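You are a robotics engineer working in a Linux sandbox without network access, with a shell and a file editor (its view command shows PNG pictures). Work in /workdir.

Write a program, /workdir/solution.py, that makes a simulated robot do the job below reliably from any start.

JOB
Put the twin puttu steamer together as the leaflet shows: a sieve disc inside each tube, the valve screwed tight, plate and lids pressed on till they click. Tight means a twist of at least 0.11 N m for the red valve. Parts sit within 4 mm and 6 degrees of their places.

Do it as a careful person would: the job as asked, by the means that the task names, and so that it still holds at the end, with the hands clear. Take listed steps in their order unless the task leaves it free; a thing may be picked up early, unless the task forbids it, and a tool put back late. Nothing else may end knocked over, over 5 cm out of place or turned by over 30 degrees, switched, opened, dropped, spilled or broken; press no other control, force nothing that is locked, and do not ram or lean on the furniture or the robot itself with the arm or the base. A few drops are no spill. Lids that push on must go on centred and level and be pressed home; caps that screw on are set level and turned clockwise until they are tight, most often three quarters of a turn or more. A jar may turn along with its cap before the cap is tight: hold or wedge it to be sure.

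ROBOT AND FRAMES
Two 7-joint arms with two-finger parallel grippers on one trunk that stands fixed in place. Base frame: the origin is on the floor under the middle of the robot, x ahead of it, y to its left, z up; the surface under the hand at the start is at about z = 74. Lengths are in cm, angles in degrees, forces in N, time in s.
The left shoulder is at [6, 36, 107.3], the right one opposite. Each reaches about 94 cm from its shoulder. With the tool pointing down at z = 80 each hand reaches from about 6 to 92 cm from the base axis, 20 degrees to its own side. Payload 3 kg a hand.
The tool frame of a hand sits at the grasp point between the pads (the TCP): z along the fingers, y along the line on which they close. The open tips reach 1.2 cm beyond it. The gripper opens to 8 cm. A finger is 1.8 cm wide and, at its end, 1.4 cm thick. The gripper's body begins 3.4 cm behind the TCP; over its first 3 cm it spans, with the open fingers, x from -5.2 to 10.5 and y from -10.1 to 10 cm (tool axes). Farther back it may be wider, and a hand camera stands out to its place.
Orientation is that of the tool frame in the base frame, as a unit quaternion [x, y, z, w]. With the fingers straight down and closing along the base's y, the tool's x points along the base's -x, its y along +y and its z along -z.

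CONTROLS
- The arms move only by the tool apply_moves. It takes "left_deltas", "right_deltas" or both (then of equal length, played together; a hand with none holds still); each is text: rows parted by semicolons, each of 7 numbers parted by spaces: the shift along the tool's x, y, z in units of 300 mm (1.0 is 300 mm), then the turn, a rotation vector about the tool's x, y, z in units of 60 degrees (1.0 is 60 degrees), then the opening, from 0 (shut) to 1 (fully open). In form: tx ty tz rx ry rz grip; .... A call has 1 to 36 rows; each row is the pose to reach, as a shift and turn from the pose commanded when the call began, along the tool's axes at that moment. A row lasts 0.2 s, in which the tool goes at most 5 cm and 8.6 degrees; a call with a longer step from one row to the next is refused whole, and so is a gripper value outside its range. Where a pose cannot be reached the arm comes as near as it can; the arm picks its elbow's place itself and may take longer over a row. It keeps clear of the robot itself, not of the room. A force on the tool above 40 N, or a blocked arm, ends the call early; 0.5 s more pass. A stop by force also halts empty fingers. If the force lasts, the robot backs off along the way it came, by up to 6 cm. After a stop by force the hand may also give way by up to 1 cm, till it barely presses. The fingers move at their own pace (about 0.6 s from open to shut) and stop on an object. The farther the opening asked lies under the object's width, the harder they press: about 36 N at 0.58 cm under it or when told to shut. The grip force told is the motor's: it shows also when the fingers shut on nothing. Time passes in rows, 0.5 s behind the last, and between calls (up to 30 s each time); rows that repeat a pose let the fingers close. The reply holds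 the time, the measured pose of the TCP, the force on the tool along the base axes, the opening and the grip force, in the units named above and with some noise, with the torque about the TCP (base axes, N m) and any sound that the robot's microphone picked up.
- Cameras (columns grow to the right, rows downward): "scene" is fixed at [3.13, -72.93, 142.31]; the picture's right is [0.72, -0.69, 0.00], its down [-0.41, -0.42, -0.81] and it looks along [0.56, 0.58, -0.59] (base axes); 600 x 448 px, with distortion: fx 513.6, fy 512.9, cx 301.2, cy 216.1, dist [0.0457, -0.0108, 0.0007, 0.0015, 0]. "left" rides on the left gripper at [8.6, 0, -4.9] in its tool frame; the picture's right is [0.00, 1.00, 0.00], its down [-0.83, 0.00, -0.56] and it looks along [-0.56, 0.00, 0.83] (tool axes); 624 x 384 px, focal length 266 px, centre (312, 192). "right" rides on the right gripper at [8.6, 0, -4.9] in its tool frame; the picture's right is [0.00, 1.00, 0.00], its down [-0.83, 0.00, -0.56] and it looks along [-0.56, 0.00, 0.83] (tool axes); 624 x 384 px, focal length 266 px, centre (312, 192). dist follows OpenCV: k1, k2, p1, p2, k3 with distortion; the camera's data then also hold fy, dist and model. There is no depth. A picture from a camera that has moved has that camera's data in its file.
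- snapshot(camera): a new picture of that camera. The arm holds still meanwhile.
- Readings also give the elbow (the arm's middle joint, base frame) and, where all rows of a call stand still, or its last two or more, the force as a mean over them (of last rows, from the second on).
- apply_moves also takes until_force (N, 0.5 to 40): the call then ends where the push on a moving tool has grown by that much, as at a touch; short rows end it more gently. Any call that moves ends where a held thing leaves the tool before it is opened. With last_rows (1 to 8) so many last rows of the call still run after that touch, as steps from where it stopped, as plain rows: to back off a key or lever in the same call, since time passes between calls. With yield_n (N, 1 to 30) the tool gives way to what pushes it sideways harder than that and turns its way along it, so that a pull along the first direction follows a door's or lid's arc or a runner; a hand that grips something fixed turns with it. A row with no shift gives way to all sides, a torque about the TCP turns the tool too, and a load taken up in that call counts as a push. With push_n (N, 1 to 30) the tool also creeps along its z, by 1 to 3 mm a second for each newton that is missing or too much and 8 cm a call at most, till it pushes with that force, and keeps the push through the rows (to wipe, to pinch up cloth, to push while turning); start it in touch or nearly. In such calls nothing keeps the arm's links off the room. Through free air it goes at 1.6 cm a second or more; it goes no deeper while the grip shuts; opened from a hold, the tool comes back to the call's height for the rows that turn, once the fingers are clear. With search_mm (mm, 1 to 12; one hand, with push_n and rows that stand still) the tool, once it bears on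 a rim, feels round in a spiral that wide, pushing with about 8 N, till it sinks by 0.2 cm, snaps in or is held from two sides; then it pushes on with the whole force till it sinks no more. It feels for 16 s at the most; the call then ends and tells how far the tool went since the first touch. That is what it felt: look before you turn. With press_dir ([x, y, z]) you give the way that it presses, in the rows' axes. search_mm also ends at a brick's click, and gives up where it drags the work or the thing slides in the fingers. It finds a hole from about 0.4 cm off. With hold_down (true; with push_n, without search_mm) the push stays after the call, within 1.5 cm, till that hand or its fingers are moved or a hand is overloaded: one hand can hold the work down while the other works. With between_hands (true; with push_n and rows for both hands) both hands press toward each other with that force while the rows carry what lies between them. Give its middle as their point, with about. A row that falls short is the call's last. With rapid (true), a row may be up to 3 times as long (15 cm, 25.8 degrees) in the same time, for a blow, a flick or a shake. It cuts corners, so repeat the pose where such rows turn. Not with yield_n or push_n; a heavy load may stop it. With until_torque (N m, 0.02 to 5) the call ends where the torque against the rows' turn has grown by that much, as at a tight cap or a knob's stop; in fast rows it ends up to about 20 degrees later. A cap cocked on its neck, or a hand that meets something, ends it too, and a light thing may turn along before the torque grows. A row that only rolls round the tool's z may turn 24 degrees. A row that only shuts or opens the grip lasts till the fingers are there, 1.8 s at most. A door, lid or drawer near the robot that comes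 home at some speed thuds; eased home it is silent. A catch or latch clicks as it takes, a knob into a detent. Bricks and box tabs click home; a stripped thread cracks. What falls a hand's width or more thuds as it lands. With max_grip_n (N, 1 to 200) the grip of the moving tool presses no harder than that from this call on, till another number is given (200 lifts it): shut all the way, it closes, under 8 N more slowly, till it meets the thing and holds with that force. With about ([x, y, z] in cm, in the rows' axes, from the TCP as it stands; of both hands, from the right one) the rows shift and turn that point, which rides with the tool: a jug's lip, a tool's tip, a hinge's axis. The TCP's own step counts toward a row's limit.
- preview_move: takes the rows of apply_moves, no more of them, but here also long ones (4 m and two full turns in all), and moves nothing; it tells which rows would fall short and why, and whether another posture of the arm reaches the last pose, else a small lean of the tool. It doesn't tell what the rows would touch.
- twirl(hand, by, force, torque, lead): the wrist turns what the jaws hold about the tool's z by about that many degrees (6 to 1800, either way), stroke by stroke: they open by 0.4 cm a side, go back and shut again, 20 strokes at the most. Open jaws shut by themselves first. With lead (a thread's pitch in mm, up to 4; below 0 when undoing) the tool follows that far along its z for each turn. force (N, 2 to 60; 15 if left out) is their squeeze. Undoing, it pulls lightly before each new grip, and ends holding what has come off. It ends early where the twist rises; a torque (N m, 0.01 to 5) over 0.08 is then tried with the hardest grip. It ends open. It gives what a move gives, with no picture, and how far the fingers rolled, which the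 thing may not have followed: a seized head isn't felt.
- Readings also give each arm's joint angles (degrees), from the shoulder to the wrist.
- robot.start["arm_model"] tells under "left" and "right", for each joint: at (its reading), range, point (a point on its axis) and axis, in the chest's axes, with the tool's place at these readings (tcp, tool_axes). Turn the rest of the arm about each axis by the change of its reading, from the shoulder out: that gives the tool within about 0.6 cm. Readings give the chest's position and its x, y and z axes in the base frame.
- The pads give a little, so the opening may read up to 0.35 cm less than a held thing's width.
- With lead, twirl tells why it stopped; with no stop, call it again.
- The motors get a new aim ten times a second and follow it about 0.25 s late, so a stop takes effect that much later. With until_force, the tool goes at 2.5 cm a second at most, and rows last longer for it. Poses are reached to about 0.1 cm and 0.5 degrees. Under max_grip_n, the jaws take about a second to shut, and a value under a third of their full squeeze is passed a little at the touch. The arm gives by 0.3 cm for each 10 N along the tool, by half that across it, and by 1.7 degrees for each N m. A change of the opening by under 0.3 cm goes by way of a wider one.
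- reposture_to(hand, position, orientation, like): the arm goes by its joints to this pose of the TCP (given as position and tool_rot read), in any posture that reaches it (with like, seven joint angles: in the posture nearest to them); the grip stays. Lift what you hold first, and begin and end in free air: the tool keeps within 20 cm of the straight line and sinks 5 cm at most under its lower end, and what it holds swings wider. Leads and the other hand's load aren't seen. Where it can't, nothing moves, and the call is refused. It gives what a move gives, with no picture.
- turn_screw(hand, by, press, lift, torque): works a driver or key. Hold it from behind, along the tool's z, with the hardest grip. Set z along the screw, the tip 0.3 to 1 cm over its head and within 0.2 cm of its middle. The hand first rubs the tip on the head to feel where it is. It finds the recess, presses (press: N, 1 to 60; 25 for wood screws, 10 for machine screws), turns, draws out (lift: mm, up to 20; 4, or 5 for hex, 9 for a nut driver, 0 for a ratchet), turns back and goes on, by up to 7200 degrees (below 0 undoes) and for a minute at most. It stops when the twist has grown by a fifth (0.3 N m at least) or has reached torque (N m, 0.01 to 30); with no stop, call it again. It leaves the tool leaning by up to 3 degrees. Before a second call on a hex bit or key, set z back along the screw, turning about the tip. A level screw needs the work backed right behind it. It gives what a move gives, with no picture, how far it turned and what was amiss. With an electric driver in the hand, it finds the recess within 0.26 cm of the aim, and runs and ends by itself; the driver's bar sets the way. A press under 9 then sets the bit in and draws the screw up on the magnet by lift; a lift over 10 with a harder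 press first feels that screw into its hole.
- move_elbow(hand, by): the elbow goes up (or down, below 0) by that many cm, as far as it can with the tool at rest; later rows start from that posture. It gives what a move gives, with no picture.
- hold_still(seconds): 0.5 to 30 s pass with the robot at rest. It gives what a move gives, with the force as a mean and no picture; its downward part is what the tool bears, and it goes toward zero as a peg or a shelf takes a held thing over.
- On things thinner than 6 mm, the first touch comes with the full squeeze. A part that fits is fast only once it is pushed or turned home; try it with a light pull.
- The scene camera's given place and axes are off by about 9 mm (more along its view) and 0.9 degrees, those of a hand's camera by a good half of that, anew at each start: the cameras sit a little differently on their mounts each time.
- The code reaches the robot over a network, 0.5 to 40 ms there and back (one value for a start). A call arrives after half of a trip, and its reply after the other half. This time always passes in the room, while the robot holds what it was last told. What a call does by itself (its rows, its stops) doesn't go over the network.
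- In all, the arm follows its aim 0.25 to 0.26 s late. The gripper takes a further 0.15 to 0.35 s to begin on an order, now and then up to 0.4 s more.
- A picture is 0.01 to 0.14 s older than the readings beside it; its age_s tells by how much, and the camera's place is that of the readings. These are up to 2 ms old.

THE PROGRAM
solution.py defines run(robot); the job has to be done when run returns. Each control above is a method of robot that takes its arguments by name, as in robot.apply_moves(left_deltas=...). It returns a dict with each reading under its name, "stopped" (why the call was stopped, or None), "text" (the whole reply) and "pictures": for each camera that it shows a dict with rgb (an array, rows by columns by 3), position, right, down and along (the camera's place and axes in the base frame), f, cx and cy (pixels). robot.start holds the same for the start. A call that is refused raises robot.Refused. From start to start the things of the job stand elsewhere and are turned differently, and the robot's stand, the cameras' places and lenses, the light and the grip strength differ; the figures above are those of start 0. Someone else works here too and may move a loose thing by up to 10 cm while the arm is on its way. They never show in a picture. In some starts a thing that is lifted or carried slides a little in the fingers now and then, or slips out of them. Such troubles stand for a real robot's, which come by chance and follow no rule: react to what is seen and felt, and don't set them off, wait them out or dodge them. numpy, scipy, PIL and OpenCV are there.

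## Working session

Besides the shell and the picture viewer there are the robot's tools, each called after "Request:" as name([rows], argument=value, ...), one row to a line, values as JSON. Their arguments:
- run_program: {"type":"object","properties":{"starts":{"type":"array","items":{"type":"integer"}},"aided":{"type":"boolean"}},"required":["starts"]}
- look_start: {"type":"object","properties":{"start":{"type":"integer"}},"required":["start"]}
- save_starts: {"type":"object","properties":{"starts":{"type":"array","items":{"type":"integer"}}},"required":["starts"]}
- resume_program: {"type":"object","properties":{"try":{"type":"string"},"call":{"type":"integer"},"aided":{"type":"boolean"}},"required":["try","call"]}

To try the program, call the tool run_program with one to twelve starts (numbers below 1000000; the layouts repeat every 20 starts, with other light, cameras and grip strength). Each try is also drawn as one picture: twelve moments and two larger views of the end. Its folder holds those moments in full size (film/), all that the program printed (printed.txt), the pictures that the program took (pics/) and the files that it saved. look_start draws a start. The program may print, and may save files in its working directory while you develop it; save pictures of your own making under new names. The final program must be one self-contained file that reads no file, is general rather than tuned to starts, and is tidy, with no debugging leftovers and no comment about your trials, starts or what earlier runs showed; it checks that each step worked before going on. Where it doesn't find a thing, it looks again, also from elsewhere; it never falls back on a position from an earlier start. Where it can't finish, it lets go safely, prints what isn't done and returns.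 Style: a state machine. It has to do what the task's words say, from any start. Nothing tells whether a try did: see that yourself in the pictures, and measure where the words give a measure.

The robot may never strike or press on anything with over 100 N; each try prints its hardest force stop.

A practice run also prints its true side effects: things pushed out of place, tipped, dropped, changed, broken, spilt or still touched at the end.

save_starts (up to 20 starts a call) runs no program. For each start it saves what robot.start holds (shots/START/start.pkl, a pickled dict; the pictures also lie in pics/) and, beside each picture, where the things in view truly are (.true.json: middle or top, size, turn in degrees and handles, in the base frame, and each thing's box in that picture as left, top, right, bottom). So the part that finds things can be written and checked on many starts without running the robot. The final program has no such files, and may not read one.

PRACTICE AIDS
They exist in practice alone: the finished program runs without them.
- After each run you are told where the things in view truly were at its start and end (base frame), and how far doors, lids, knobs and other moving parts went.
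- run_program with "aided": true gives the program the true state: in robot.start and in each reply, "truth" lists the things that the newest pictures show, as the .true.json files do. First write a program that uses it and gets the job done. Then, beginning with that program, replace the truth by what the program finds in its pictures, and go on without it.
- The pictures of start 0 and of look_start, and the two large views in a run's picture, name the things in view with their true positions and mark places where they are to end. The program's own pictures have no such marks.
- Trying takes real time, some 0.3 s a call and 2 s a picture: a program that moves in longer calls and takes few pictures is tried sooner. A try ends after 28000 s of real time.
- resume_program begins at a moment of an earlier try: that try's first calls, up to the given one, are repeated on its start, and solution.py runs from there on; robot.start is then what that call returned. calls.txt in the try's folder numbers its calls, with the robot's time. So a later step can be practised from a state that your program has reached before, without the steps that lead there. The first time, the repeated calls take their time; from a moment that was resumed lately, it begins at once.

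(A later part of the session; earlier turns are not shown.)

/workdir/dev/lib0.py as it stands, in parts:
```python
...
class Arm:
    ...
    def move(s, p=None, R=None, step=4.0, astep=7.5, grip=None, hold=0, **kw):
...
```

```bash
mkdir -p /workdir/src && cd /workdir/src && cat > a_base.py <<'E'
"""Assemble the twin puttu steamer with two arms and their hand cameras.

Lengths are in cm, angles in degrees, forces in N and torques in N m.  A pose is a
4 x 4 matrix.  A part's own frame has its origin in the middle of its foot, z up.
"""
import itertools
import math
from collections import Counter, namedtuple
from dataclasses import dataclass

import cv2
import numpy as np
from scipy.spatial.transform import Rotation

# ------------------------------------------------------------------ frames

UP = np.array([0.0, 0.0, 1.0])
DOWN = np.diag([-1.0, 1.0, -1.0, 1.0])


def pose(at=(0, 0, 0), yaw=0.0, lean=0.0, roll=0.0):
    """The pose at a point, turned about z, then about its own y and x."""
    (cz, cy, cx), (sz, sy, sx) = (f(np.radians([yaw, lean, roll])) for f in (np.cos, np.sin))
    return np.array([[cz * cy, cz * sy * sx - sz * cx, cz * sy * cx + sz * sx, at[0]],
                     [sz * cy, sz * sy * sx + cz * cx, sz * sy * cx - cz * sx, at[1]],
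                     [-sy, cy * sx, cy * cx, at[2]],
                     [0.0, 0.0, 0.0, 1.0]])


def angles(frame):
    """Yaw, lean and roll of a pose."""
    return np.degrees([math.atan2(frame[1, 0], frame[0, 0]),
                       -math.asin(np.clip(frame[2, 0], -1, 1)),
                       math.atan2(frame[2, 1], frame[2, 2])])


def inverse(frame):
    return np.linalg.inv(frame)


def carry(frame, points):
    """Points given in a frame, expressed in that frame's parent."""
    return np.asarray(points, float) @ frame[:3, :3].T + frame[:3, 3]


def shifted(frame, by):
    moved = frame.copy()
    moved[:3, 3] += by
    return moved


def raised(frame, by):
    return shifted(frame, by * UP)


def turn_vector(frame):
    return Rotation.from_matrix(frame[:3, :3]).as_rotvec(degrees=True)


def gap(one, other):
    """Distance and angle between two poses."""
    step = inverse(one) @ other
    return np.linalg.norm(step[:3, 3]), np.linalg.norm(turn_vector(step))


def apart(one, other):
    """Distance between two poses, seen from above."""
    return math.hypot(*(one[:2, 3] - other[:2, 3]))


def tilt(frame):
    return math.degrees(math.acos(np.clip(frame[2, 2], -1, 1)))


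def unit(vector):
    return vector / (np.linalg.norm(vector, axis=-1, keepdims=True) + 1e-9)


def wrap(angle, middle=0.0):
    return (angle - middle + 180) % 360 - 180 + middle


E
cat > b_world.py <<'E'
# ------------------------------------------------------------------ the steamer's parts

TABLE = 74.0
SOCKETS = ((3.85, 0.0), (-3.85, 0.0))
NIPPLE = (0.0, -5.7)
HANDLE_GRIP = (11.2, 6.0)

Solid = namedtuple('Solid', 'radius low high at hollow', defaults=((0.0, 0.0), False))


@dataclass(frozen=True)
class Kind:
    """What the leaflet's parts measure, and how each is held and seated."""
    name: str
    count: int
    solids: tuple
    holds: tuple = ()        # (x, y, z, yaw) of the grasp point in the part's frame
    width: tuple = (0, 0)    # the opening reads between these when the part is held
    opening: float = 8.0     # to reach round the part
    release: float = 8.0     # to let go of it in its seat
    seat: float = 0.0        # its foot when it is home, over the pot's foot
    entry: float = 0.0       # its foot over the seat where it may first touch
    spins: tuple = tuple(range(0, 360, 15))

    @property
    def radius(self):
        return max(solid.radius + math.hypot(*solid.at) for solid in self.solids)

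    @property
    def height(self):
        return max(solid.high for solid in self.solids)


POT = Kind('pot', 1, (Solid(9.0, 1.0, 7.0, hollow=True), Solid(8.2, 7.0, 9.5, hollow=True),
                      Solid(2.9, 5.4, 6.6, (9.9, 0.0)), Solid(2.9, 5.4, 6.6, (-9.9, 0.0))))
GASKET = Kind('gasket', 1, (Solid(8.2, 1.15, 1.5, hollow=True), Solid(7.2, 0.0, 1.5, hollow=True)),
              holds=((0, 7.58, 1.6, 0), (0, -7.58, 1.6, 0)), width=(0.8, 1.5),
              opening=3.6, release=2.8, seat=8.3, entry=1.2)
PLATE = Kind('plate', 1, (Solid(8.2, 1.2, 1.5), Solid(6.9, 0.0, 1.2), Solid(0.4, 1.5, 2.9, NIPPLE))
             + tuple(Solid(3.0, 1.5, 3.6, at, True) for at in SOCKETS),
             holds=tuple((x, y, 3.0, yaw + skew) for x, y in SOCKETS for yaw in (0, 180)
                         for skew in (0, -20, 20)),
             width=(5.7, 6.3), seat=8.6, entry=1.2, spins=(0,))
VALVE = Kind('valve', 1, (Solid(1.25, 0.6, 2.6), Solid(0.8, 0.0, 0.6)),
             holds=((0, 0, 1.9, 0),), width=(2.1, 2.75), opening=5.5, release=3.6,
             seat=10.5, entry=1.0)
SIEVE = Kind('sieve', 2, (Solid(2.2, 0.0, 0.35), Solid(0.78, 0.35, 3.6)),
             holds=((0, 0, 3.1, 0),), width=(1.2, 1.7), opening=5.0, release=2.2,
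             seat=10.1, entry=2.1)
TUBE = Kind('tube', 2, (Solid(2.7, 0.0, 13.5, hollow=True),),
            holds=((0, 0, 11.8, 0),), width=(5.0, 5.65), release=7.0, seat=10.1, entry=3.6)
LID = Kind('lid', 2, (Solid(3.0, 0.0, 1.3), Solid(1.0, 1.3, 3.1)),
           holds=((0, 0, 2.7, 0),), width=(1.7, 2.15), opening=5.5, release=4.0,
           seat=22.7, entry=0.9)
ORDER = (GASKET, PLATE, VALVE, SIEVE, TUBE, LID)


class Part:
    def __init__(self, kind, frame):
        self.kind = kind
        self.pose = frame
        self.slot = None     # its place in the steamer once it is fitted

    def columns(self):
        """Upright cylinders (x, y, radius, top) that cover the part."""
        slant = math.sin(math.radians(tilt(self.pose)))
        found = []
        for solid in self.kind.solids:
            steps = 2 + int(slant * (solid.high - solid.low) / 2)
            axis = carry(self.pose, [(*solid.at, z) for z in np.linspace(solid.high, solid.low, steps)])
            for x, y, z in axis[:1] if slant < 0.1 and self.pose[2, 2] > 0 else axis:
                found.append((x, y, solid.radius, z + solid.radius * slant))
        return found


class Leaflet:
    """The standing card: its pose is the middle of its front edge, x pointing into it."""
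    HALF_WIDTH, HEIGHT, SLOPE = 21.0, 26.5, math.radians(30)

    def __init__(self, frame):
        self.pose = frame

    def distance(self, points):
        x, y, z = carry(inverse(self.pose), points).T
        face = z * math.sin(self.SLOPE) - x * math.cos(self.SLOPE)
        return np.maximum.reduce([face, -x, np.abs(y) - self.HALF_WIDTH, z - self.HEIGHT])


class World:
    """Where everything was last seen."""

    def __init__(self):
        self.pot = None
        self.leaflet = None
        self.parts = []

    def loose(self, kind=None):
        return [part for part in self.parts if part.slot is None and kind in (None, part.kind)]

    def fitted(self, kind, slot=0):
        return next((part for part in self.parts if part.kind is kind and part.slot == slot), None)

    def seat(self, kind, slot):
        """The pose that a part has when it is home; the plate's two ways round are its slots."""
        if kind in (GASKET, PLATE):
            return self.pot.pose @ pose((0, 0, kind.seat), 180 * slot)
        plate = self.plate()
        at = NIPPLE if kind is VALVE else SOCKETS[slot]
        return plate.pose @ pose((*at, kind.seat - PLATE.seat))

    def plate(self):
        return self.fitted(PLATE, 0) or self.fitted(PLATE, 1)

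    def steamer(self):
        return [self.pot] + [part for part in self.parts if part.slot is not None]

    def move_steamer(self, by):
        for part in self.steamer():
            part.pose = by @ part.pose

    def obstacles(self, without=()):
        things = [part for part in [self.pot] + self.parts if part and part not in without]
        return Obstacles([column for part in things for column in part.columns()], self.leaflet)


class Obstacles:
    """Things as columns standing on the table, so that going straight up is always safe."""

    def __init__(self, columns, leaflet=None):
        self.columns = np.array(columns, float).reshape(-1, 4)
        self.leaflet = leaflet

    def distance(self, points):
        x, y, radius, top = self.columns.T
        side = np.hypot(points[:, :1] - x, points[:, 1:2] - y) - radius
        above = points[:, 2:] - top
        both = np.where((side > 0) & (above > 0), np.hypot(side, above), np.maximum(side, above))
        nearest = both.min(axis=1, initial=99.0)
        return np.minimum(nearest, self.leaflet.distance(points)) if self.leaflet else nearest


E
cat > c_motion.py <<'E'
# ------------------------------------------------------------------ the robot

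FULL_OPENING = 8.0
TIP = 1.2


def box_points(low, high, spacing):
    """Points on the faces of a box."""
    axes = [np.linspace(a, b, 1 + math.ceil((b - a) / spacing)) for a, b in zip(low, high)]
    grid = np.array(list(itertools.product(*axes)))
    return grid[(np.isclose(grid, low) | np.isclose(grid, high)).any(axis=1)]


HAND = np.vstack([box_points((-2.2, -10.2, -11.5), (2.2, 10.2, -3.4), 2.0),     # body
                  box_points((-5.2, -1.8, -9.2), (-2.2, 1.8, -5.2), 2.0),       # box on its back
                  box_points((6.8, -1.9, -9.6), (11.2, 1.9, -4.9), 2.0),        # camera
                  box_points((2.2, -0.6, -11.0), (6.8, 0.6, -8.0), 2.5),        # camera's stalk
                  box_points((-4.2, -4.2, -30.0), (4.2, 4.2, -11.5), 4.2)])     # wrist
LINK_RADIUS = 6.5


def finger_boxes(opening):
    """Lowest and highest corners of the boxes that make up both fingers, in the tool's frame."""
    boxes = []
    for inner, outer, back, front in ((0.0, 1.4, -0.9, TIP), (0.5, 2.0, -2.0, -0.9), (1.0, 2.6, -3.4, -2.0)):
        near, far = opening / 2 + inner, opening / 2 + outer
        boxes += [((-0.9, near, back), (0.9, far, front)), ((-0.9, -far, back), (0.9, -near, front))]
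    return boxes


def finger_points(opening):
    return np.array([corner for box in finger_boxes(opening) for corner in itertools.product(*zip(*box))])


class Mishap(Exception):
    """Something did not go as planned."""


class Dropped(Mishap):
    """The held part has left the fingers."""


class Link:
    """The calls to the robot, with its latest readings and the sounds heard."""

    def __init__(self, robot):
        self.robot = robot
        self.readings = dict(robot.start)
        self.sounds = []

    def call(self, name, **arguments):
        try:
            reply = getattr(self.robot, name)(**arguments)
        except self.robot.Refused as refusal:
            raise Mishap(f'{name} was refused: {refusal}') from refusal
        self.readings.update(reply)
        if reply.get('heard'):
            self.sounds.append(str(reply['heard']))
        return reply


Posture = namedtuple('Posture', 'reach twist bend links')


class Arm:
    UPPER_ARM, FOREARM, HUB, OFFSET = 32.66, 39.28, 20.7, 8.8
    ROW_SHIFT, ROW_TURN, ROWS = 30.0, 60.0, 36

    def __init__(self, link, name):
        self.link, self.name = link, name
        self.side = 1 if name == 'left' else -1
        model = link.readings['arm_model'][name]
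        self.shoulder = np.array(link.readings['chest position']) + model['point'][0]
        self.twist_range = sorted(self.side * limit for limit in model['range'][6])
        self.rest = list(self.joints)
        self.opening = FULL_OPENING
        self.load = None     # the held part
        self.hold = None     # its pose in the tool's frame

    def reading(self, what):
        return self.link.readings[f'{self.name}_{what}']

    @property
    def pose(self):
        frame = pose(self.reading('position'))
        frame[:3, :3] = Rotation.from_quat(self.reading('tool_rot')).as_matrix()
        return frame

    @property
    def joints(self):
        return self.reading('joint angles')

    @property
    def width(self):
        return self.reading('gripper_width')

    def bearing(self, frame):
        x, y = frame[:2, 3] - self.shoulder[:2]
        return math.degrees(math.atan2(y, x))

    def heading(self, frame):
        """Yaw, lean and roll of a tool pose, with the yaw in the turn that the wrist allows."""
        yaw, lean, roll = angles(frame @ DOWN)
        return np.array([wrap(yaw, self.bearing(frame) + np.mean(self.twist_range)), lean, roll])

    def posture(self, frame):
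        """How the arm stands at a tool pose, with its elbow up."""
        axis = frame[:3, 2]
        hub = frame[:3, 3] - self.HUB * axis
        forearm = self.shoulder + 25 * UP - hub
        for _ in range(3):
            across = unit(forearm - (forearm @ axis) * axis)
            wrist = hub + self.OFFSET * across
            reach = np.linalg.norm(wrist - self.shoulder)
            out = (wrist - self.shoulder) / reach
            along = min((self.UPPER_ARM ** 2 - self.FOREARM ** 2 + reach ** 2) / (2 * reach), self.UPPER_ARM)
            rise = math.sqrt(max(self.UPPER_ARM ** 2 - along ** 2, 0))
            elbow = self.shoulder + along * out + rise * unit(UP - out[2] * out)
            forearm = unit(elbow - wrist) + 0.2 * UP
        twist = math.degrees(math.atan2(across @ frame[:3, 1], across @ frame[:3, 0]))
        bend = math.degrees(math.acos(-unit(forearm) @ axis))
        return Posture(reach, wrap(twist, np.mean(self.twist_range)), bend, np.linspace(wrist, elbow, 6))

    def rows(self, start, frames):
        rows = []
        for frame in frames:
            step = inverse(start) @ frame
            row = [*step[:3, 3] / self.ROW_SHIFT, *turn_vector(step) / self.ROW_TURN, self.opening / FULL_OPENING]
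            rows.append(' '.join(f'{value:.5f}' for value in row))
        return {f'{self.name}_deltas': '; '.join(rows)}

    def play(self, frames, rest=1, **options):
        """Go through poses, one to a row.  Returns why the robot stopped early, or None."""
        start, frames = self.pose, list(frames) + [frames[-1]] * rest
        while frames:
            count = 1
            while count < min(len(frames), self.ROWS) and gap(start, frames[count])[1] < 172:
                count += 1
            stopped = self.link.call('apply_moves', **self.rows(start, frames[:count]), **options)['stopped']
            if self.load and self.width < self.load.kind.width[0] - 0.5:
                raise Dropped(f'the {self.load.kind.name} left the fingers')
            if stopped:
                return stopped
            start, frames = frames[count - 1], frames[count:]
        return None

    def line(self, start, goal, speed, turn=8.0):
        """Poses from one to another that gather and lose speed gently."""
        first, last = self.heading(start), self.heading(goal)
        need = max(np.linalg.norm(goal[:3, 3] - start[:3, 3]) / speed, np.linalg.norm(last - first) / turn)
        count = math.ceil(need) + 2 if need > 0.4 else 1
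        steps = np.array([min(k + 1, count - k, 3) for k in range(count)])
        return [pose(start[:3, 3] + share * (goal[:3, 3] - start[:3, 3]), *(first + share * (last - first))) @ DOWN
                for share in steps.cumsum() / steps.sum()]

    def glide(self, goal, speed=2.0, **options):
        return self.play(self.line(self.pose, goal, speed), **options)

    def settle(self, goal):
        """Work off what is left of a move."""
        for _ in range(3):
            distance, angle = gap(self.pose, goal)
            if distance < 0.03 and angle < 0.15 or self.glide(goal, 1.0):
                break

    def feel(self, depth, force, step):
        """Go straight down until something pushes back.  Returns whether it did."""
        start, count = self.pose, max(1, math.ceil(depth / step))
        return bool(self.play([raised(start, -depth * (k + 1) / count) for k in range(count)], until_force=force))

    def grip(self, opening, **options):
        self.opening = opening
        self.play([self.pose], rest=2, **options)

    def reaches(self, frames):
        """Ask the robot whether it can go through these poses from where it is."""
        start, path = self.pose, []
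        for origin, goal in zip([start] + list(frames), frames):
            path += self.line(origin, goal, 60.0, 150.0)
        return 'every row is in reach' in self.link.call('preview_move', **self.rows(start, path))['text']

    def room(self, frame, obstacles, opening=None):
        """Least distance of the hand and forearm, and of the fingers, from the things about."""
        hand = carry(frame, HAND)
        fingers = carry(frame, finger_points(self.opening if opening is None else opening))
        links = self.posture(frame).links
        return (min(obstacles.distance(hand).min(), hand[:, 2].min() - TABLE,
                    obstacles.distance(links).min() - LINK_RADIUS, links[:, 2].min() - TABLE - LINK_RADIUS),
                obstacles.distance(fingers).min())

    def load_points(self):
        """Points on the held part, in the tool's frame."""
        turn = np.radians(np.arange(0, 360, 30))
        return carry(self.hold, [(solid.at[0] + solid.radius * math.cos(a), solid.at[1] + solid.radius * math.sin(a), z)
                                 for solid in self.load.kind.solids for z in (solid.low, solid.high) for a in turn])

    def route(self, goal, obstacles):
        """Up, across and down again: the lowest such way that clears everything."""
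        start = self.pose
        load = self.load_points() if self.load else None

        def clear(frame):
            if load is not None and min(obstacles.distance(carry(frame, load)).min(),
                                        carry(frame, load)[:, 2].min() - TABLE) < 2.0:
                return False
            return min(self.room(frame, obstacles)) > 2.5

        lowest = max(start[2, 3], goal[2, 3])
        for height in np.arange(lowest, max(lowest, TABLE + 42) + 0.1, 1.5):
            over_start, over_goal = (raised(frame, height - frame[2, 3]) for frame in (start, goal))
            if all(clear(frame) for frame in self.line(over_start, over_goal, 3.0, 12.0)):
                break
        return [start, over_start, over_goal, goal]

    def travel(self, goal, obstacles):
        corners = self.route(goal, obstacles)
        speed = 3.5 if self.load else 4.6
        path = [frame for start, end in zip(corners, corners[1:]) if max(gap(start, end)) > 0.01
                for frame in self.line(start, end, speed)]
        stopped = self.play(path or [goal])
        distance, angle = gap(self.pose, goal)
        if stopped or distance > 2.0 or angle > 5.0:
            raise Mishap(f'the {self.name} hand did not arrive ({stopped or "out of reach"})')


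E
cat > d_plan.py <<'E'
# ------------------------------------------------------------------ planning

LEANS = (0, 12, -12, 24, -24, 36, -36)
LOOK_HEIGHT = 9.0

Transfer = namedtuple('Transfer', 'cost arm part grasp pick_spin slot place_spin spot')
Tightening = namedtuple('Tightening', 'cost turner holder handle')


def strain(arm, frame, above=0.0):
    """What a tool pose costs the arm, if it must also get this far above it; infinite beyond its limits."""
    posture = arm.posture(frame)
    reaches = (posture.reach, arm.posture(raised(frame, above)).reach if above else posture.reach)
    low, high = arm.twist_range
    spare = min(posture.twist - low, high - posture.twist)
    if max(reaches) > 70.8 or min(reaches) < 23.5 or spare < 14 or not 12 < posture.bend < 165:
        return math.inf
    return (abs(posture.twist) / 120 + max(0, 40 - spare) / 15 + max(0, max(reaches) - 66) / 2
            + max(0, 28 - min(reaches)) / 2 + max(0, 35 - posture.bend) / 10)


def pose_cost(arm, frame, opening, obstacles, own, above):
    """Strain plus the risk of touching; own holds what the fingers, but not the hand, may come near."""
    cost = strain(arm, frame, above)
    if cost == math.inf:
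        return cost
    hand, fingers = arm.room(frame, obstacles, opening)
    if hand < 1.0 or fingers < 0.4 or own.distance(carry(frame, HAND)).min() < 0.4:
        return math.inf
    return cost + max(0, 3.5 - hand) + max(0, 1.5 - fingers)


def grasps(kind):
    """Tool poses in the part's frame, each with what it costs."""
    for (x, y, z, yaw), lean in itertools.product(kind.holds, LEANS):
        angle = math.radians(lean)
        corner = TIP * (math.cos(angle) - 1) + 0.9 * abs(math.sin(angle))
        grasp = pose((x, y, z + corner), yaw, lean) @ DOWN
        hides_seat = x * grasp[0, 0] < 0
        yield grasp, abs(lean) / 8 + abs(wrap(2 * yaw)) / 80 + 1.5 * hides_seat


def best_spin(arm, frame, grasp, spins, opening, obstacles, own, above):
    """The cheapest turn about the part's axis for this grasp: (cost, spin)."""
    return min((pose_cost(arm, frame @ pose(yaw=spin) @ grasp, opening, obstacles, own, above), spin)
               for spin in spins)


def beneath(world, kind, slot):
    """The fitted parts that the fingers come near by design when this part is seated."""
    shared = [part for part in world.steamer() if part.kind in (POT, GASKET, PLATE)]
    return shared + [part for part in world.steamer() if part.slot == slot and part.kind in (SIEVE, TUBE)
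                     and kind is not VALVE]


def plan_transfer(world, arms, part, targets, without=()):
    """The cheapest way to take a part to one of the targets, each (slot, spot on the table, extra cost)."""
    kind, best = part.kind, None
    around_pick = world.obstacles([part, *without])
    own_pick = Obstacles(part.columns())
    places = []
    for slot, spot, extra in targets:
        frame = world.seat(kind, slot) if spot is None else spot
        near = beneath(world, kind, slot) if spot is None else []
        own = Obstacles([column for thing in near + [Part(kind, frame)] for column in thing.columns()])
        places.append((slot, spot, extra, frame, world.obstacles([part, *near, *without]), own))
    for arm, (grasp, cost) in itertools.product(arms, grasps(kind)):
        if best and cost >= best.cost:
            continue
        pick, pick_spin = best_spin(arm, part.pose, grasp, kind.spins, kind.opening, around_pick, own_pick, 14.0)
        for slot, spot, extra, frame, around, own in places if pick < math.inf else ():
            spins = kind.spins if spot is None else TUBE.spins
            place, place_spin = best_spin(arm, frame, grasp, spins, kind.release, around, own, 8.0)
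            total = cost + pick + place + extra
            if total < (best.cost if best else math.inf):
                best = Transfer(total, arm, part, grasp, pick_spin, slot, place_spin, spot)
    return best


def plan_tightening(world, arms, valve, without=()):
    """Which hand turns the valve, and where the other one holds a handle of the pot."""
    best = None
    around = world.obstacles([*world.steamer(), *without])
    steamer = Obstacles([column for part in world.steamer() for column in part.columns()])
    for turner, holder in itertools.permutations(arms):
        turning = pose(carry(valve, VALVE.holds[0][:3]), turner.bearing(valve)) @ DOWN
        sweep = np.vstack([carry(turning @ pose(yaw=yaw), HAND) for yaw in range(0, 360, 20)])
        effort = strain(turner, turning, 10.0)
        if effort == math.inf or around.distance(sweep).min() < 1.0:
            continue
        turner_links = turner.posture(turning).links
        for yaw, lean in itertools.product((0, 180), (-45, -38, -31, -52, -59)):
            handle = pose(yaw=yaw) @ pose((-HANDLE_GRIP[0], 0, HANDLE_GRIP[1]), 0, lean) @ DOWN
            frame = world.pot.pose @ handle
            hand, links = carry(frame, HAND), holder.posture(frame).links
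            side = np.hypot(*(hand[:, :2] - valve[:2, 3]).T) - np.hypot(*HAND[:, :2].T).max()
            room = min(np.maximum(side, sweep[:, 2].min() - hand[:, 2]).min(),
                       nearest(links, turner_links) - 2 * LINK_RADIUS,
                       nearest(links, sweep) - LINK_RADIUS, nearest(turner_links, hand) - LINK_RADIUS)
            cost = effort + pose_cost(holder, frame, 7.0, around, steamer, 12.0) + max(0, 6 - room) / 2
            if room > 1.5 and cost < (best.cost if best else math.inf):
                best = Tightening(cost, turner, holder, handle)
    return best


def nearest(points, others):
    return np.linalg.norm(points[:, None] - others[None], axis=2).min()


def free_spots(world, part):
    """Places on the table with room for a part, the roomiest and nearest first."""
    grid = np.array([(x, y, TABLE) for x in np.arange(40, 73, 4.0) for y in np.arange(-44, 45, 4.0)])
    room = world.obstacles([part]).distance(grid) - part.kind.radius
    merit = np.minimum(room, 12) - 0.08 * np.linalg.norm(grid - part.pose[:3, 3], axis=1)
    spots = []
    for index in np.argsort(-merit):
        if room[index] > 3 and all(np.linalg.norm(grid[index] - spot[:3, 3]) > 9 for spot in spots):
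            spots.append(pose(grid[index]))
    return spots


E
```

```text
(no output)
```

```bash
cd /workdir/src && cat > f_job.py <<'E'
# ------------------------------------------------------------------ the job

TIGHT = 0.2


class Job:
    """The state machine: each state does one step, checks it and returns the next state."""

    def __init__(self, robot):
        self.link = Link(robot)
        self.arms = [Arm(self.link, name) for name in ('left', 'right')]
        self.world = World()
        self.eyes = Eyes(self.link, self.world)
        self.plan = None
        self.tight = False
        self.tries = Counter()

    def run(self):
        state = self.survey
        while state:
            try:
                state = state()
            except Mishap as mishap:
                print(f'{state.__name__}: {mishap}')
                self.tries['mishap'] += 1
                state = self.recover if self.tries['mishap'] < 8 else self.finish

    # -------------------------------------------------------------- helpers

    def other(self, arm):
        return self.arms[1 - self.arms.index(arm)]

    def go(self, arm, goal):
        arm.travel(goal, self.world.obstacles([arm.load]))

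    def park(self, arm):
        spot = pose((42, 46 * arm.side, TABLE + 32)) @ DOWN
        if max(gap(arm.pose, spot)) > 3:
            self.go(arm, spot)
        if max(abs(arm.joints[2]), abs(arm.joints[4])) > 45 and not arm.load:
            self.link.call('reposture_to', hand=arm.name, position=spot[:3, 3].tolist(),
                           orientation=Rotation.from_matrix(spot[:3, :3]).as_quat().tolist(), like=arm.rest)

    def next_step(self):
        """The kind of part that the leaflet asks for next and its open slots."""
        world = self.world
        for kind in ORDER:
            if kind is PLATE:
                slots = [] if world.plate() else [0, 1]
            else:
                slots = [slot for slot in range(kind.count) if not world.fitted(kind, slot)]
            if slots:
                return kind, slots
        return None, []

    def target(self):
        plan = self.plan
        frame = self.world.seat(plan.part.kind, plan.slot) if plan.spot is None else plan.spot
        return frame @ pose(yaw=plan.place_spin)

    def hand_over_target(self, height):
        return raised(self.target(), height) @ inverse(self.plan.arm.hold)

    def make_room(self, planner, parts=()):
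        """Plan to move a loose part aside so that the planner finds a way."""
        world = self.world
        blockers = [part for part in world.loose() if part not in parts and planner([part])]
        for part in blockers + list(parts):
            home = part.pose
            for spot in free_spots(world, part)[:8]:
                part.pose = spot
                helps = planner([])
                part.pose = home
                self.plan = helps and plan_transfer(world, self.arms, part, [(None, spot, 0)])
                if self.plan:
                    return self.approach
        raise Mishap('found no way to do the next step')

    # -------------------------------------------------------------- states

    def survey(self):
        views = []
        for x, y in ((44, 40), (66, 38), (54, 18)):
            for arm in self.arms:
                frame = pose(lean=20) @ DOWN
                frame[:3, 3] = np.array([x, y * arm.side, TABLE + 46]) - frame[:3, :3] @ CAMERA_MOUNT
                self.go(arm, frame)
                views.append(self.eyes.look(arm))
        self.eyes.survey(views)
        return self.choose

    def choose(self):
        world = self.world
        kind, slots = self.next_step()
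        valve = world.fitted(VALVE)
        if valve and not self.tight:
            def planner(without):
                return plan_tightening(world, self.arms, valve.pose, without)
            self.plan = planner([])
            return self.hold_pot if self.plan else self.make_room(planner)
        if not kind:
            return self.inspect
        if not world.loose(kind):
            raise Mishap(f'no {kind.name} is to be seen')
        targets = [(slot, None, self.later_cost(slot) if kind is PLATE else 0) for slot in slots]

        def planner(without):
            plans = [plan_transfer(world, self.arms, part, targets, without) for part in world.loose(kind)]
            return min(filter(None, plans), key=lambda plan: plan.cost, default=None)
        self.plan = planner([])
        return self.approach if self.plan else self.make_room(planner, world.loose(kind))

    def later_cost(self, slot):
        """How hard the valve will be to tighten with the plate this way round."""
        valve = self.world.seat(PLATE, slot) @ pose((*NIPPLE, VALVE.seat - PLATE.seat))
        plan = plan_tightening(self.world, self.arms, valve, self.world.loose(PLATE))
        return plan.cost if plan else 20.0

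    def pick_pose(self):
        return self.plan.part.pose @ pose(yaw=self.plan.pick_spin) @ self.plan.grasp

    def approach(self):
        arm, part = self.plan.arm, self.plan.part
        self.park(self.other(arm))
        arm.opening = part.kind.opening
        self.go(arm, raised(self.pick_pose(), LOOK_HEIGHT))
        before = part.pose
        if not self.eyes.find(self.eyes.look(arm), part):
            raise Mishap(f'the {part.kind.name} is not where it was')
        return self.choose if apart(before, part.pose) > 1.5 else self.grasp

    def grasp(self):
        arm, part = self.plan.arm, self.plan.part
        kind, before = part.kind, part.pose
        arm.glide(raised(self.pick_pose(), 3.5))
        arm.settle(raised(self.pick_pose(), 3.5))
        blocked = arm.feel(3.5, 5.0, 0.5)
        if blocked or not self.eyes.find(self.eyes.look(arm), part) or apart(before, part.pose) > 0.8:
            raise Mishap(f'the {kind.name} is not between the fingers')
        arm.settle(self.pick_pose())
        arm.grip(0)
        if not kind.width[0] < arm.width < kind.width[1]:
            raise Mishap(f'the fingers shut to {arm.width} cm on the {kind.name}')
        arm.load, arm.hold = part, inverse(arm.pose) @ part.pose @ pose(yaw=self.plan.pick_spin)
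        self.eyes.note_hold(self.eyes.look(arm), arm)
        return self.bring

    def bring(self):
        arm, kind = self.plan.arm, self.plan.part.kind
        arm.glide(raised(arm.pose, 5), 1.2)
        self.eyes.check_hold(self.eyes.look(arm), arm)
        if self.plan.spot is not None:
            return self.set_down
        self.go(arm, self.hand_over_target(kind.entry + 6))
        view = self.eyes.look(arm)
        self.eyes.check_hold(view, arm)
        self.eyes.track_steamer(view, arm)
        return self.seat

    def set_down(self):
        arm, part = self.plan.arm, self.plan.part
        self.go(arm, self.hand_over_target(2.5))
        arm.settle(self.hand_over_target(1.0))
        arm.feel(1.6, 3.0, 0.15)
        part.pose = arm.pose @ arm.hold
        arm.load = None
        arm.grip(part.kind.opening)
        arm.glide(raised(arm.pose, LOOK_HEIGHT))
        return self.choose

    def seat(self):
        arm, kind = self.plan.arm, self.plan.part.kind
        hover = kind.entry + 0.8
        arm.glide(self.hand_over_target(hover))
        view = self.eyes.look(arm)
        self.eyes.check_hold(view, arm)
        self.eyes.track_steamer(view, arm)
        arm.settle(self.hand_over_target(hover))
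        self.link.sounds.clear()
        if kind is GASKET:
            touched = arm.feel(arm.pose[2, 3] - (self.world.pot.pose[2, 3] + POT.height + TIP + 0.15), 3.0, 0.1)
        else:
            touched = arm.feel(hover + 0.5, 2.5 if kind is VALVE else 3.5, 0.1)
        short = (arm.pose @ arm.hold)[2, 3] - self.target()[2, 3]
        print('seat', kind.name, 'touched', touched, 'short %.2f' % short, self.link.sounds)
        if kind in (PLATE, LID) and not self.link.sounds:
            for force in (22.0,) if kind is PLATE else (6.0, 8.0):
                arm.feel(1.2, force, 0.05)
                print('  press', force, self.link.sounds, 'short %.2f' % ((arm.pose @ arm.hold)[2, 3] - self.target()[2, 3]))
                if self.link.sounds:
                    break
        return self.release

    def release(self):
        arm, part = self.plan.arm, self.plan.part
        part.pose, part.slot = self.world.seat(part.kind, self.plan.slot), self.plan.slot
        arm.load = None
        arm.grip(part.kind.release)
        arm.glide(raised(arm.pose, LOOK_HEIGHT), 1.5)
        self.eyes.check_seat(self.eyes.look(arm), part)
        return self.choose

    def hold_pot(self):
        holder, handle = self.plan.holder, self.plan.handle
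        self.park(self.plan.turner)
        holder.opening = 7.0
        self.go(holder, raised(self.world.pot.pose @ handle, LOOK_HEIGHT))
        self.eyes.track_steamer(self.eyes.look(holder), holder)
        holder.glide(raised(self.world.pot.pose @ handle, 3))
        holder.settle(raised(self.world.pot.pose @ handle, 3))
        if holder.feel(3, 4.0, 0.4):
            raise Mishap('the fingers met something on their way round the handle')
        holder.settle(self.world.pot.pose @ handle)
        holder.grip(0, max_grip_n=15)
        if not 4.4 < holder.width < 5.2:
            raise Mishap(f'the fingers shut to {holder.width} cm on the handle')
        return self.tighten

    def twist(self, arm):
        return np.mean([self.link.call('hold_still', seconds=0.5)[f'{arm.name}_torque'][2] for _ in range(2)])

    def tighten(self):
        arm, holder, valve = self.plan.turner, self.plan.holder, self.world.fitted(VALVE)

        def start():
            return pose(carry(valve.pose, VALVE.holds[0][:3]), arm.bearing(valve.pose) + arm.twist_range[1] - 30) @ DOWN
        arm.opening = VALVE.release
        self.go(arm, raised(start(), 6))
        self.eyes.track_steamer(self.eyes.look(arm), arm)
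        arm.glide(raised(start(), 2.5))
        arm.settle(raised(start(), 2.5))
        if arm.feel(2.5, 3.0, 0.3):
            raise Mishap('the fingers met something on their way round the valve')
        self.eyes.track_steamer(self.eyes.look(arm), arm)
        for stroke in range(9):
            arm.settle(start())
            arm.grip(0, max_grip_n=22)
            first, turned, twist = arm.pose, 0.0, 0.0
            while turned < 235 and not self.tight:
                step, count = (2.0, 3) if twist > 0.07 else (10.0, min(16, round((240 - turned) / 10)))
                here = arm.pose
                stopped = arm.play([here @ pose((0, 0, k * step / 3600), k * step) for k in range(1, count + 1)], until_torque=0.09)
                turned = arm.heading(first)[0] - arm.heading(arm.pose)[0]
                twist = self.twist(arm)
                print('  stroke', stroke, 'turned %.0f twist %.3f z %.2f w %.2f' % (turned, twist, arm.pose[2, 3], arm.width), arm.reading('contact_force'), (stopped or '')[:30], self.link.sounds)
                self.tight = twist > TIGHT
            valve.pose = raised(valve.pose, -turned / 3600)
            arm.grip(VALVE.release, max_grip_n=200)
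            if self.tight:
                break
            arm.play(arm.line(arm.pose, arm.pose @ pose(yaw=-turned), 1.0, 22.0))
        arm.glide(raised(arm.pose, LOOK_HEIGHT))
        self.eyes.track_steamer(self.eyes.look(arm), arm)
        self.park(arm)
        holder.grip(7.0, max_grip_n=200)
        holder.glide(raised(holder.pose, LOOK_HEIGHT))
        self.park(holder)
        if not self.tight:
            raise Mishap('the valve does not get tight')
        return self.choose

    def recover(self):
        for arm in self.arms:
            arm.load = None
            arm.grip(min(arm.width + 2.0, FULL_OPENING), max_grip_n=200)
            if arm.pose[2, 3] < TABLE + 26:
                arm.glide(raised(arm.pose, 8))
            self.eyes.look(arm)
        return self.survey

    def inspect(self):
        for arm in self.arms:
            self.park(self.other(arm))
            centre = self.world.pot.pose[:3, 3] + 14 * UP
            frame = pose(yaw=arm.bearing(self.world.pot.pose)) @ DOWN
            frame[:3, 3] = centre - frame[:3, :3] @ (CAMERA_MOUNT + 28 * CAMERA_ALONG)
            self.go(arm, frame)
            self.eyes.look(arm)
        return self.finish

    def finish(self):
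        for arm in self.arms:
            self.park(arm)
        return None


def run(robot):
    Job(robot).run()
E
cat > e_truth.py <<'E'
CAMERA_MOUNT = np.array([8.6, 0.0, -4.9]); CAMERA_ALONG = np.array([-0.5619, 0, 0.8272])
NAMES = {'pot': 'puttu pot', 'gasket': 'orange gasket', 'sieve': 'sieve disc', 'tube': 'puttu tube', 'plate': 'socket plate', 'valve': 'red valve', 'lid': 'tube lid'}
def true_pose(t, kind):
    return pose((t['centre'][0], t['centre'][1], t['foot_top_z'][0]), t['yaw'] if kind in (POT, PLATE) else 0)
class Eyes:
    def __init__(s, link, world): s.link, s.world = link, world
    def look(s, arm): return s.link.call('snapshot', camera=arm.name)['truth']
    def of(s, T, kind): return [t for t in T if t['name'] == NAMES[kind.name]]
    def near(s, T, kind, frame):
        c = carry(frame, (0, 0, kind.height / 2))
        return min(s.of(T, kind), key=lambda t: np.linalg.norm(np.array(t['centre']) - c), default=None)
    def survey(s, views):
        w = s.world; T = []
        for v in views[::-1]:
            T += [t for t in v if not any(u['name'] == t['name'] and np.linalg.norm(np.subtract(u['centre'], t['centre'])) < 2 for u in T)]
        if not w.pot: w.pot = Part(POT, true_pose(s.of(T, POT)[0], POT))
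        else: s.track_steamer(T, None)
        lf = [t for t in T if t['name'] == 'leaflet'][0]
        w.leaflet = Leaflet(pose((*lf['centre'][:2], TABLE), lf['yaw'] + 90) @ pose((-9.65, 0, 0)))
        w.parts = [p for p in w.parts if p.slot is not None]
        for kind in ORDER:
            for t in s.of(T, kind):
                if apart(true_pose(t, kind), w.pot.pose) > 9:
                    if t['tilt'] > 10: print('TIPPED', t); raise SystemExit
                    w.parts.append(Part(kind, true_pose(t, kind)))
    def find(s, T, part):
        t = s.near(T, part.kind, part.pose)
        if t is None or apart(true_pose(t, part.kind), part.pose) > 12: return False
        if apart(true_pose(t, part.kind), part.pose) > 1: print('MOVED', part.kind.name, apart(true_pose(t, part.kind), part.pose))
        part.pose = true_pose(t, part.kind); return True
    def note_hold(s, T, arm): s.check_hold(T, arm, True)
    def check_hold(s, T, arm, quiet=False):
        kind = arm.load.kind; now = arm.pose @ arm.hold; t = s.near(T, kind, now)
        if t is None: return
        d = np.array(t['centre']) - carry(now, (0, 0, kind.height / 2))
        if np.linalg.norm(d) > .15 or t['tilt'] > 1: print('SLID', kind.name, np.round(arm.pose[:3, :3].T @ d, 2), 'tilt', t['tilt'])
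        if quiet or np.linalg.norm(d) > .12: now = shifted(now, d)
        if kind is PLATE: now = pose(now[:3, 3], wrap(t['yaw'] - angles(now)[0])) @ pose() @ shifted(now, -now[:3, 3])
        arm.hold = inverse(arm.pose) @ now
    def track_steamer(s, T, arm):
        w = s.world; ref = w.plate() or w.pot; t = s.near(T, ref.kind, ref.pose)
        if t is None: return
        new = true_pose(t, ref.kind); new[2, 3] = ref.pose[2, 3]
        if apart(new, ref.pose) > .4: print('POT MOVED', apart(new, ref.pose))
        w.move_steamer(new @ inverse(ref.pose))
    def check_seat(s, T, part):
        t = s.near(T, part.kind, part.pose)
        if t: print('  seated', part.kind.name, np.round(true_pose(t, part.kind)[:3, 3] - part.pose[:3, 3], 2), 'tilt', t['tilt'])
        s.track_steamer(T, None)


E
cat > z_dev.py <<'E'


# ---- development wrapper
import pickle as _pickle, sys as _sys, time as _time, traceback as _tb, builtins as _b
_run = run
def run(robot):
    LOG = []; out = open('out.txt', 'w'); t0 = _time.time(); jobs = []
    def pr(*a, **k):
        _b.print('[%d %.0fs]' % (len(LOG), LOG[-1]['r'].get('time', 0) if LOG else 0), *a, file=out, flush=True)
    globals()['print'] = pr
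    class Proxy:
        start = robot.start; Refused = robot.Refused
        def __getattr__(s, name):
            def f(**kw):
                fr = _sys._getframe(1); chain = []; job = None
                while fr:
                    if isinstance(fr.f_locals.get('self'), Job): job = fr.f_locals['self']; chain.append(fr.f_code.co_name)
                    fr = fr.f_back
                r = getattr(robot, name)(**kw)
                e = dict(name=name, kw=kw, state=chain[-2] if len(chain) > 1 else '', wall=_time.time() - t0,
                         r={k: v for k, v in r.items() if k not in ('pictures',) and (k != 'text' or name == 'preview_move' or r.get('stopped'))})
                if name == 'snapshot':
                    e['cam'] = {k: v for k, v in r['pictures'][kw['camera']].items() if k != 'rgb'}
                    if job:
                        w = job.world
                        e['world'] = [(p.kind.name, p.pose.copy(), p.slot) for p in [w.pot] + w.parts if p]
                        e['leaflet'] = w.leaflet and w.leaflet.pose
                        e['arms'] = {a.name: (a.load and a.load.kind.name, None if a.hold is None else a.hold.copy()) for a in job.arms}
                        pl = job.plan
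                        e['plan'] = pl and hasattr(pl, 'part') and (pl.part.kind.name, pl.slot, pl.part.pose.copy())
                        e['mounts'] = {k: v.copy() for k, v in getattr(job.eyes, 'mounts', {}).items()}
                LOG.append(e)
                if r.get('heard'): pr('heard', r['heard'])
                if r.get('stopped') and not any(k.startswith('until') for k in kw): pr('stopped', r['stopped'][:150])
                if len(LOG) % 25 == 0: _pickle.dump(LOG, open('log.pkl', 'wb'))
                return r
            return f
    try: _run(Proxy())
    except SystemExit: pass
    except Exception: pr(_tb.format_exc())
    pr('END wall %.0f' % (_time.time() - t0))
    _pickle.dump(LOG, open('log.pkl', 'wb'))
E
cat > /workdir/dev/tplan.py <<'E'
import sys,pickle,glob,json,time
exec(''.join(open('/workdir/src/'+f).read() for f in ['a_base.py','b_world.py','c_motion.py','d_plan.py','e_truth.py','f_job.py']))
class Rb: pass
for s in map(int,sys.argv[1:]):
    r=Rb(); r.start=pickle.load(open(f'/workdir/shots/{s}/start.pkl','rb'))
    views=[]
    for f in glob.glob(f'/workdir/shots/{s}/pics/*.true.json'):
        x=json.load(open(f)); views.append(x if isinstance(x,list) else x.get('things',x))
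    for f in glob.glob(f'/workdir/runs/014_start{s}/log.pkl'): views+=[l['truth'] for l in pickle.load(open(f,'rb'))]
    if not any(t['name']=='leaflet' for v in views for t in v): views.append([dict(name='leaflet',centre=[99,-5,87],yaw=-90)])
    j=Job(r); j.eyes.survey(views); o=[]; t0=time.time()
    for k in range(16):
        try: st=j.choose().__name__
        except Mishap as m: o.append('FAIL %s'%m); break
        p=j.plan
        if st=='inspect': break
        if st=='hold_pot':
            f=j.world.pot.pose@p.handle; j.tight=True; o.append('H:%s lean%.0f tw%.0f bend%.0f c%.1f'%(p.holder.name[0],angles(f@DOWN)[1],p.holder.posture(f).twist,p.holder.posture(f).bend,p.cost)); continue
        a=j.pick_pose(); b=j.target()@p.grasp
        o.append('%s%s:%s %.0f %.0f>%.0f c%.1f'%('ASIDE ' if p.spot is not None else '',p.part.kind.name[0],p.arm.name[0],angles(a@DOWN)[1],p.arm.posture(a).twist,p.arm.posture(b).twist,p.cost))
        if p.spot is None: p.part.pose=j.world.seat(p.part.kind,p.slot); p.part.slot=p.slot
        else: p.part.pose=p.spot
    print(s,'%.1fs'%(time.time()-t0),' | '.join(o))
E
cd /workdir; python3 dev/tplan.py $(seq 0 19)
```

```text
0 1.2s g:r -0 29>1 c0.2 | p:l -0 -51>35 c21.3 | v:r -0 21>-1 c0.6 | FAIL found no way to do the next step
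1 1.5s g:r -0 -52>1 c0.8 | p:l -0 -42>41 c21.8 | v:l -12 -97>7 c4.6 | FAIL found no way to do the next step
2 2.1s g:r -0 -0>-23 c0.6 | p:l -0 -81>-96 c9.8 | v:l -0 3>-3 c1.2 | H:r lean-45 tw179 bend28 c8.2 | s:r -0 -4>1 c0.3 | s:l -0 -2>-44 c0.8 | t:l -0 -1>1 c0.0 | t:r -0 -6>1 c0.4 | l:r -0 -4>1 c1.3 | l:r 12 3>1 c1.9
3 2.8s g:r -0 -7>53 c4.1 | p:l 12 5>-72 c7.2 | v:l -0 -42>-6 c0.9 | H:r lean-45 tw113 bend34 c5.0 | s:l -0 4>-3 c1.2 | s:l -12 -7>-31 c2.0 | t:r -12 -8>-2 c1.6 | t:l -12 -3>-64 c2.7 | l:l -0 -7>-3 c0.6 | l:l -24 -6>-59 c6.2
4 1.0s g:r -0 12>3 c0.1 | p:l -0 -4>32 c21.1 | v:l -0 -3>-4 c1.3 | FAIL found no way to do the next step
5 2.2s g:r -0 -33>-3 c0.3 | p:r -0 48>68 c6.0 | v:l -0 -4>-4 c0.1 | H:l lean-45 tw-120 bend43 c5.0 | s:l -12 2>-5 c2.7 | s:r -0 145>17 c3.9 | t:r -0 -2>2 c0.3 | t:r -12 9>48 c3.4 | l:l -0 0>6 c0.3 | l:r -0 86>23 c1.4
6 2.9s g:r -0 -59>4 c0.5 | p:r -0 16>60 c21.3 | v:l -0 -22>-1 c1.8 | ASIDE s:l -0 -55>-2 c2.6 | H:l lean-45 tw-118 bend54 c5.0 | s:r -0 -1>0 c0.0 | s:l -0 -3>-21 c0.6 | t:r -0 -5>0 c0.0 | t:r -0 -6>40 c0.8 | l:r -0 7>0 c0.6 | l:l -12 -9>-7 c2.6
7 1.2s g:r -0 -18>-3 c0.2 | p:l -0 -18>19 c21.3 | v:l -0 -37>-7 c2.8 | FAIL found no way to do the next step
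8 1.2s g:r -0 0>22 c0.2 | p:l -0 -73>23 c21.0 | v:r -0 5>5 c1.6 | FAIL found no way to do the next step
9 1.2s g:r -0 5>4 c0.1 | p:r -0 21>-34 c20.5 | v:l 12 0>-0 c1.5 | FAIL found no way to do the next step
10 2.9s g:r -0 -3>-12 c0.1 | p:l 12 4>-49 c7.1 | v:r -12 9>68 c2.9 | H:l lean-45 tw-131 bend45 c5.1 | s:l -0 -113>1 c1.7 | s:l -12 -7>-31 c4.1 | t:l -0 -1>1 c0.0 | t:r -0 -4>59 c0.7 | l:l -0 4>1 c0.0 | l:r -0 -4>14 c1.7
11 1.0s g:r -0 -16>2 c0.2 | p:l -0 38>37 c20.8 | v:l -0 11>-6 c0.1 | FAIL found no way to do the next step
12 2.1s g:r -0 6>-4 c0.1 | p:l -0 -75>-59 c6.3 | v:l -0 4>6 c0.5 | H:l lean-45 tw-120 bend47 c5.0 | s:r -0 -5>2 c0.2 | s:l -12 -7>-29 c1.9 | t:r -0 -1>-7 c0.1 | t:l -0 -1>-59 c0.8 | l:r -0 -5>-7 c0.4 | l:r 12 2>99 c2.5
13 2.3s g:r -0 4>2 c0.1 | p:l 12 -34>-55 c7.4 | v:l -24 -118>-90 c7.9 | H:r lean-45 tw128 bend45 c5.1 | s:r -0 -6>-1 c0.1 | s:l -0 -59>-19 c1.6 | t:l -0 1>1 c0.0 | t:r -0 6>38 c0.8 | l:l -0 -1>-4 c0.0 | l:r 12 -3>25 c2.2
14 1.1s g:r -0 -5>-6 c0.1 | p:l -0 -90>17 c22.9 | v:l -0 7>-6 c0.1 | FAIL found no way to do the next step
15 1.7s g:r -0 2>3 c0.0 | p:r -0 41>59 c7.2 | v:l -0 -75>7 c0.7 | H:l lean-45 tw-131 bend45 c5.1 | s:l -0 2>1 c0.0 | s:l -0 -4>-9 c1.2 | t:l -0 -4>1 c0.0 | t:r -0 -5>59 c0.7 | l:r -0 15>-1 c1.1 | l:r -0 6>9 c1.3
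16 1.1s g:r -0 -1>-21 c0.2 | p:r -0 -30>-29 c20.5 | v:l -0 4>-21 c0.7 | FAIL found no way to do the next step
17 2.2s g:r -0 -1>-26 c0.3 | p:r -0 26>45 c6.5 | v:l -0 5>3 c0.1 | H:l lean-45 tw-138 bend44 c5.2 | s:l -0 2>3 c0.0 | s:l -0 -141>-6 c1.2 | t:r -0 4>-0 c0.4 | t:l -0 -2>-57 c1.7 | l:r -0 3>-0 c0.0 | l:r -0 -6>-6 c1.2
18 3.2s g:r -0 2>21 c0.4 | p:r -0 44>107 c21.3 | v:l -0 0>0 c0.5 | ASIDE t:r -0 7>-4 c0.1 | H:r lean-45 tw148 bend72 c5.3 | s:l -0 -3>-5 c0.1 | s:r -0 -11>-28 c0.9 | t:r -0 -4>2 c0.0 | t:r -0 -6>-67 c1.5 | l:r -0 -4>2 c1.3 | l:r 12 -3>-44 c2.3
19 2.2s g:r -0 -67>-7 c1.0 | p:l -0 -90>78 c7.6 | v:l -0 2>1 c0.0 | H:l lean-45 tw-145 bend78 c5.2 | s:l -0 -6>3 c0.1 | s:l -0 -4>25 c0.3 | t:r -0 -5>1 c0.3 | t:r -12 3>2 c1.8 | l:l -0 4>3 c0.1 | l:r -0 6>1 c0.1
```

```bash
cd /workdir; grep -h -A1 -E "^(via|pre|at) " runs/012_start0/printed.txt | cut -c1-150; cat >> dev/tplan2.py <<'E'
import sys,pickle,glob,json,time
exec(''.join(open('/workdir/src/'+f).read() for f in ['a_base.py','b_world.py','c_motion.py','d_plan.py','e_truth.py','f_job.py']))
class Rb: pass
r=Rb(); r.start=pickle.load(open(f'/workdir/shots/0/start.pkl','rb')); j=Job(r)
for a in j.arms:
  for lean in (-31,-45,-59):
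    f=pose((57.9,-3.6,74),-4)@pose((-11.2,0,6),0,lean)@DOWN
    p=a.posture(f); print(a.name,lean,np.round(p[:3]),np.round(p.links[[0,-1]]).tolist(),strain(a,f,12),np.round(a.posture(raised(f,12))[:3]))
E
python3 dev/tplan2.py
```

```text
via        t=155.2 W=7098 right [ 38.19 -20.2   99.83] F [0.4 1.2 0.2] T [-0.03  0.03 -0.06] w 7.23  [] {}
[15.8, -38.8, 12.0, 173.7, -70.6, 18.8, 100.4]
--
pre        t=159.7 W=7104 right [41.5  -1.15 85.57] F [-0.4 -0.4  0.2] T [0.04 0.   0.01] w 7.23  [] {}
[-54.0, -45.4, 108.0, 147.2, -32.3, 1.6, 107.3]
--
at         t=162.9 W=7108 right [47.08 -2.   80.04] F [-0.2  0.   0.3] T [-0.02 -0.02 -0.02] w 7.23  [] {}
[-69.5, -55.8, 119.6, 140.5, -16.5, -7.1, 96.3]
left -31 [ 45. 101.  19.] [[38.0, 6.0, 99.0], [22.0, 21.0, 131.0]] 3.8981111327818674 [42. 85. 24.]
left -45 [ 45. 132.  29.] [[37.0, 4.0, 99.0], [21.0, 20.0, 131.0]] inf [ 42. 113.  28.]
left -59 [  44. -210.   44.] [[33.0, 3.0, 97.0], [20.0, 18.0, 131.0]] inf [  41. -225.   40.]
right -31 [  42. -109.   21.] [[38.0, -11.0, 99.0], [22.0, -23.0, 133.0]] inf [ 39. -90.  25.]
right -45 [ 42. 223.  32.] [[36.0, -8.0, 99.0], [21.0, -22.0, 133.0]] inf [  39. -117.   31.]
right -59 [ 41. 208.  47.] [[33.0, -6.0, 97.0], [20.0, -20.0, 132.0]] inf [ 38. 223.  43.]
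```

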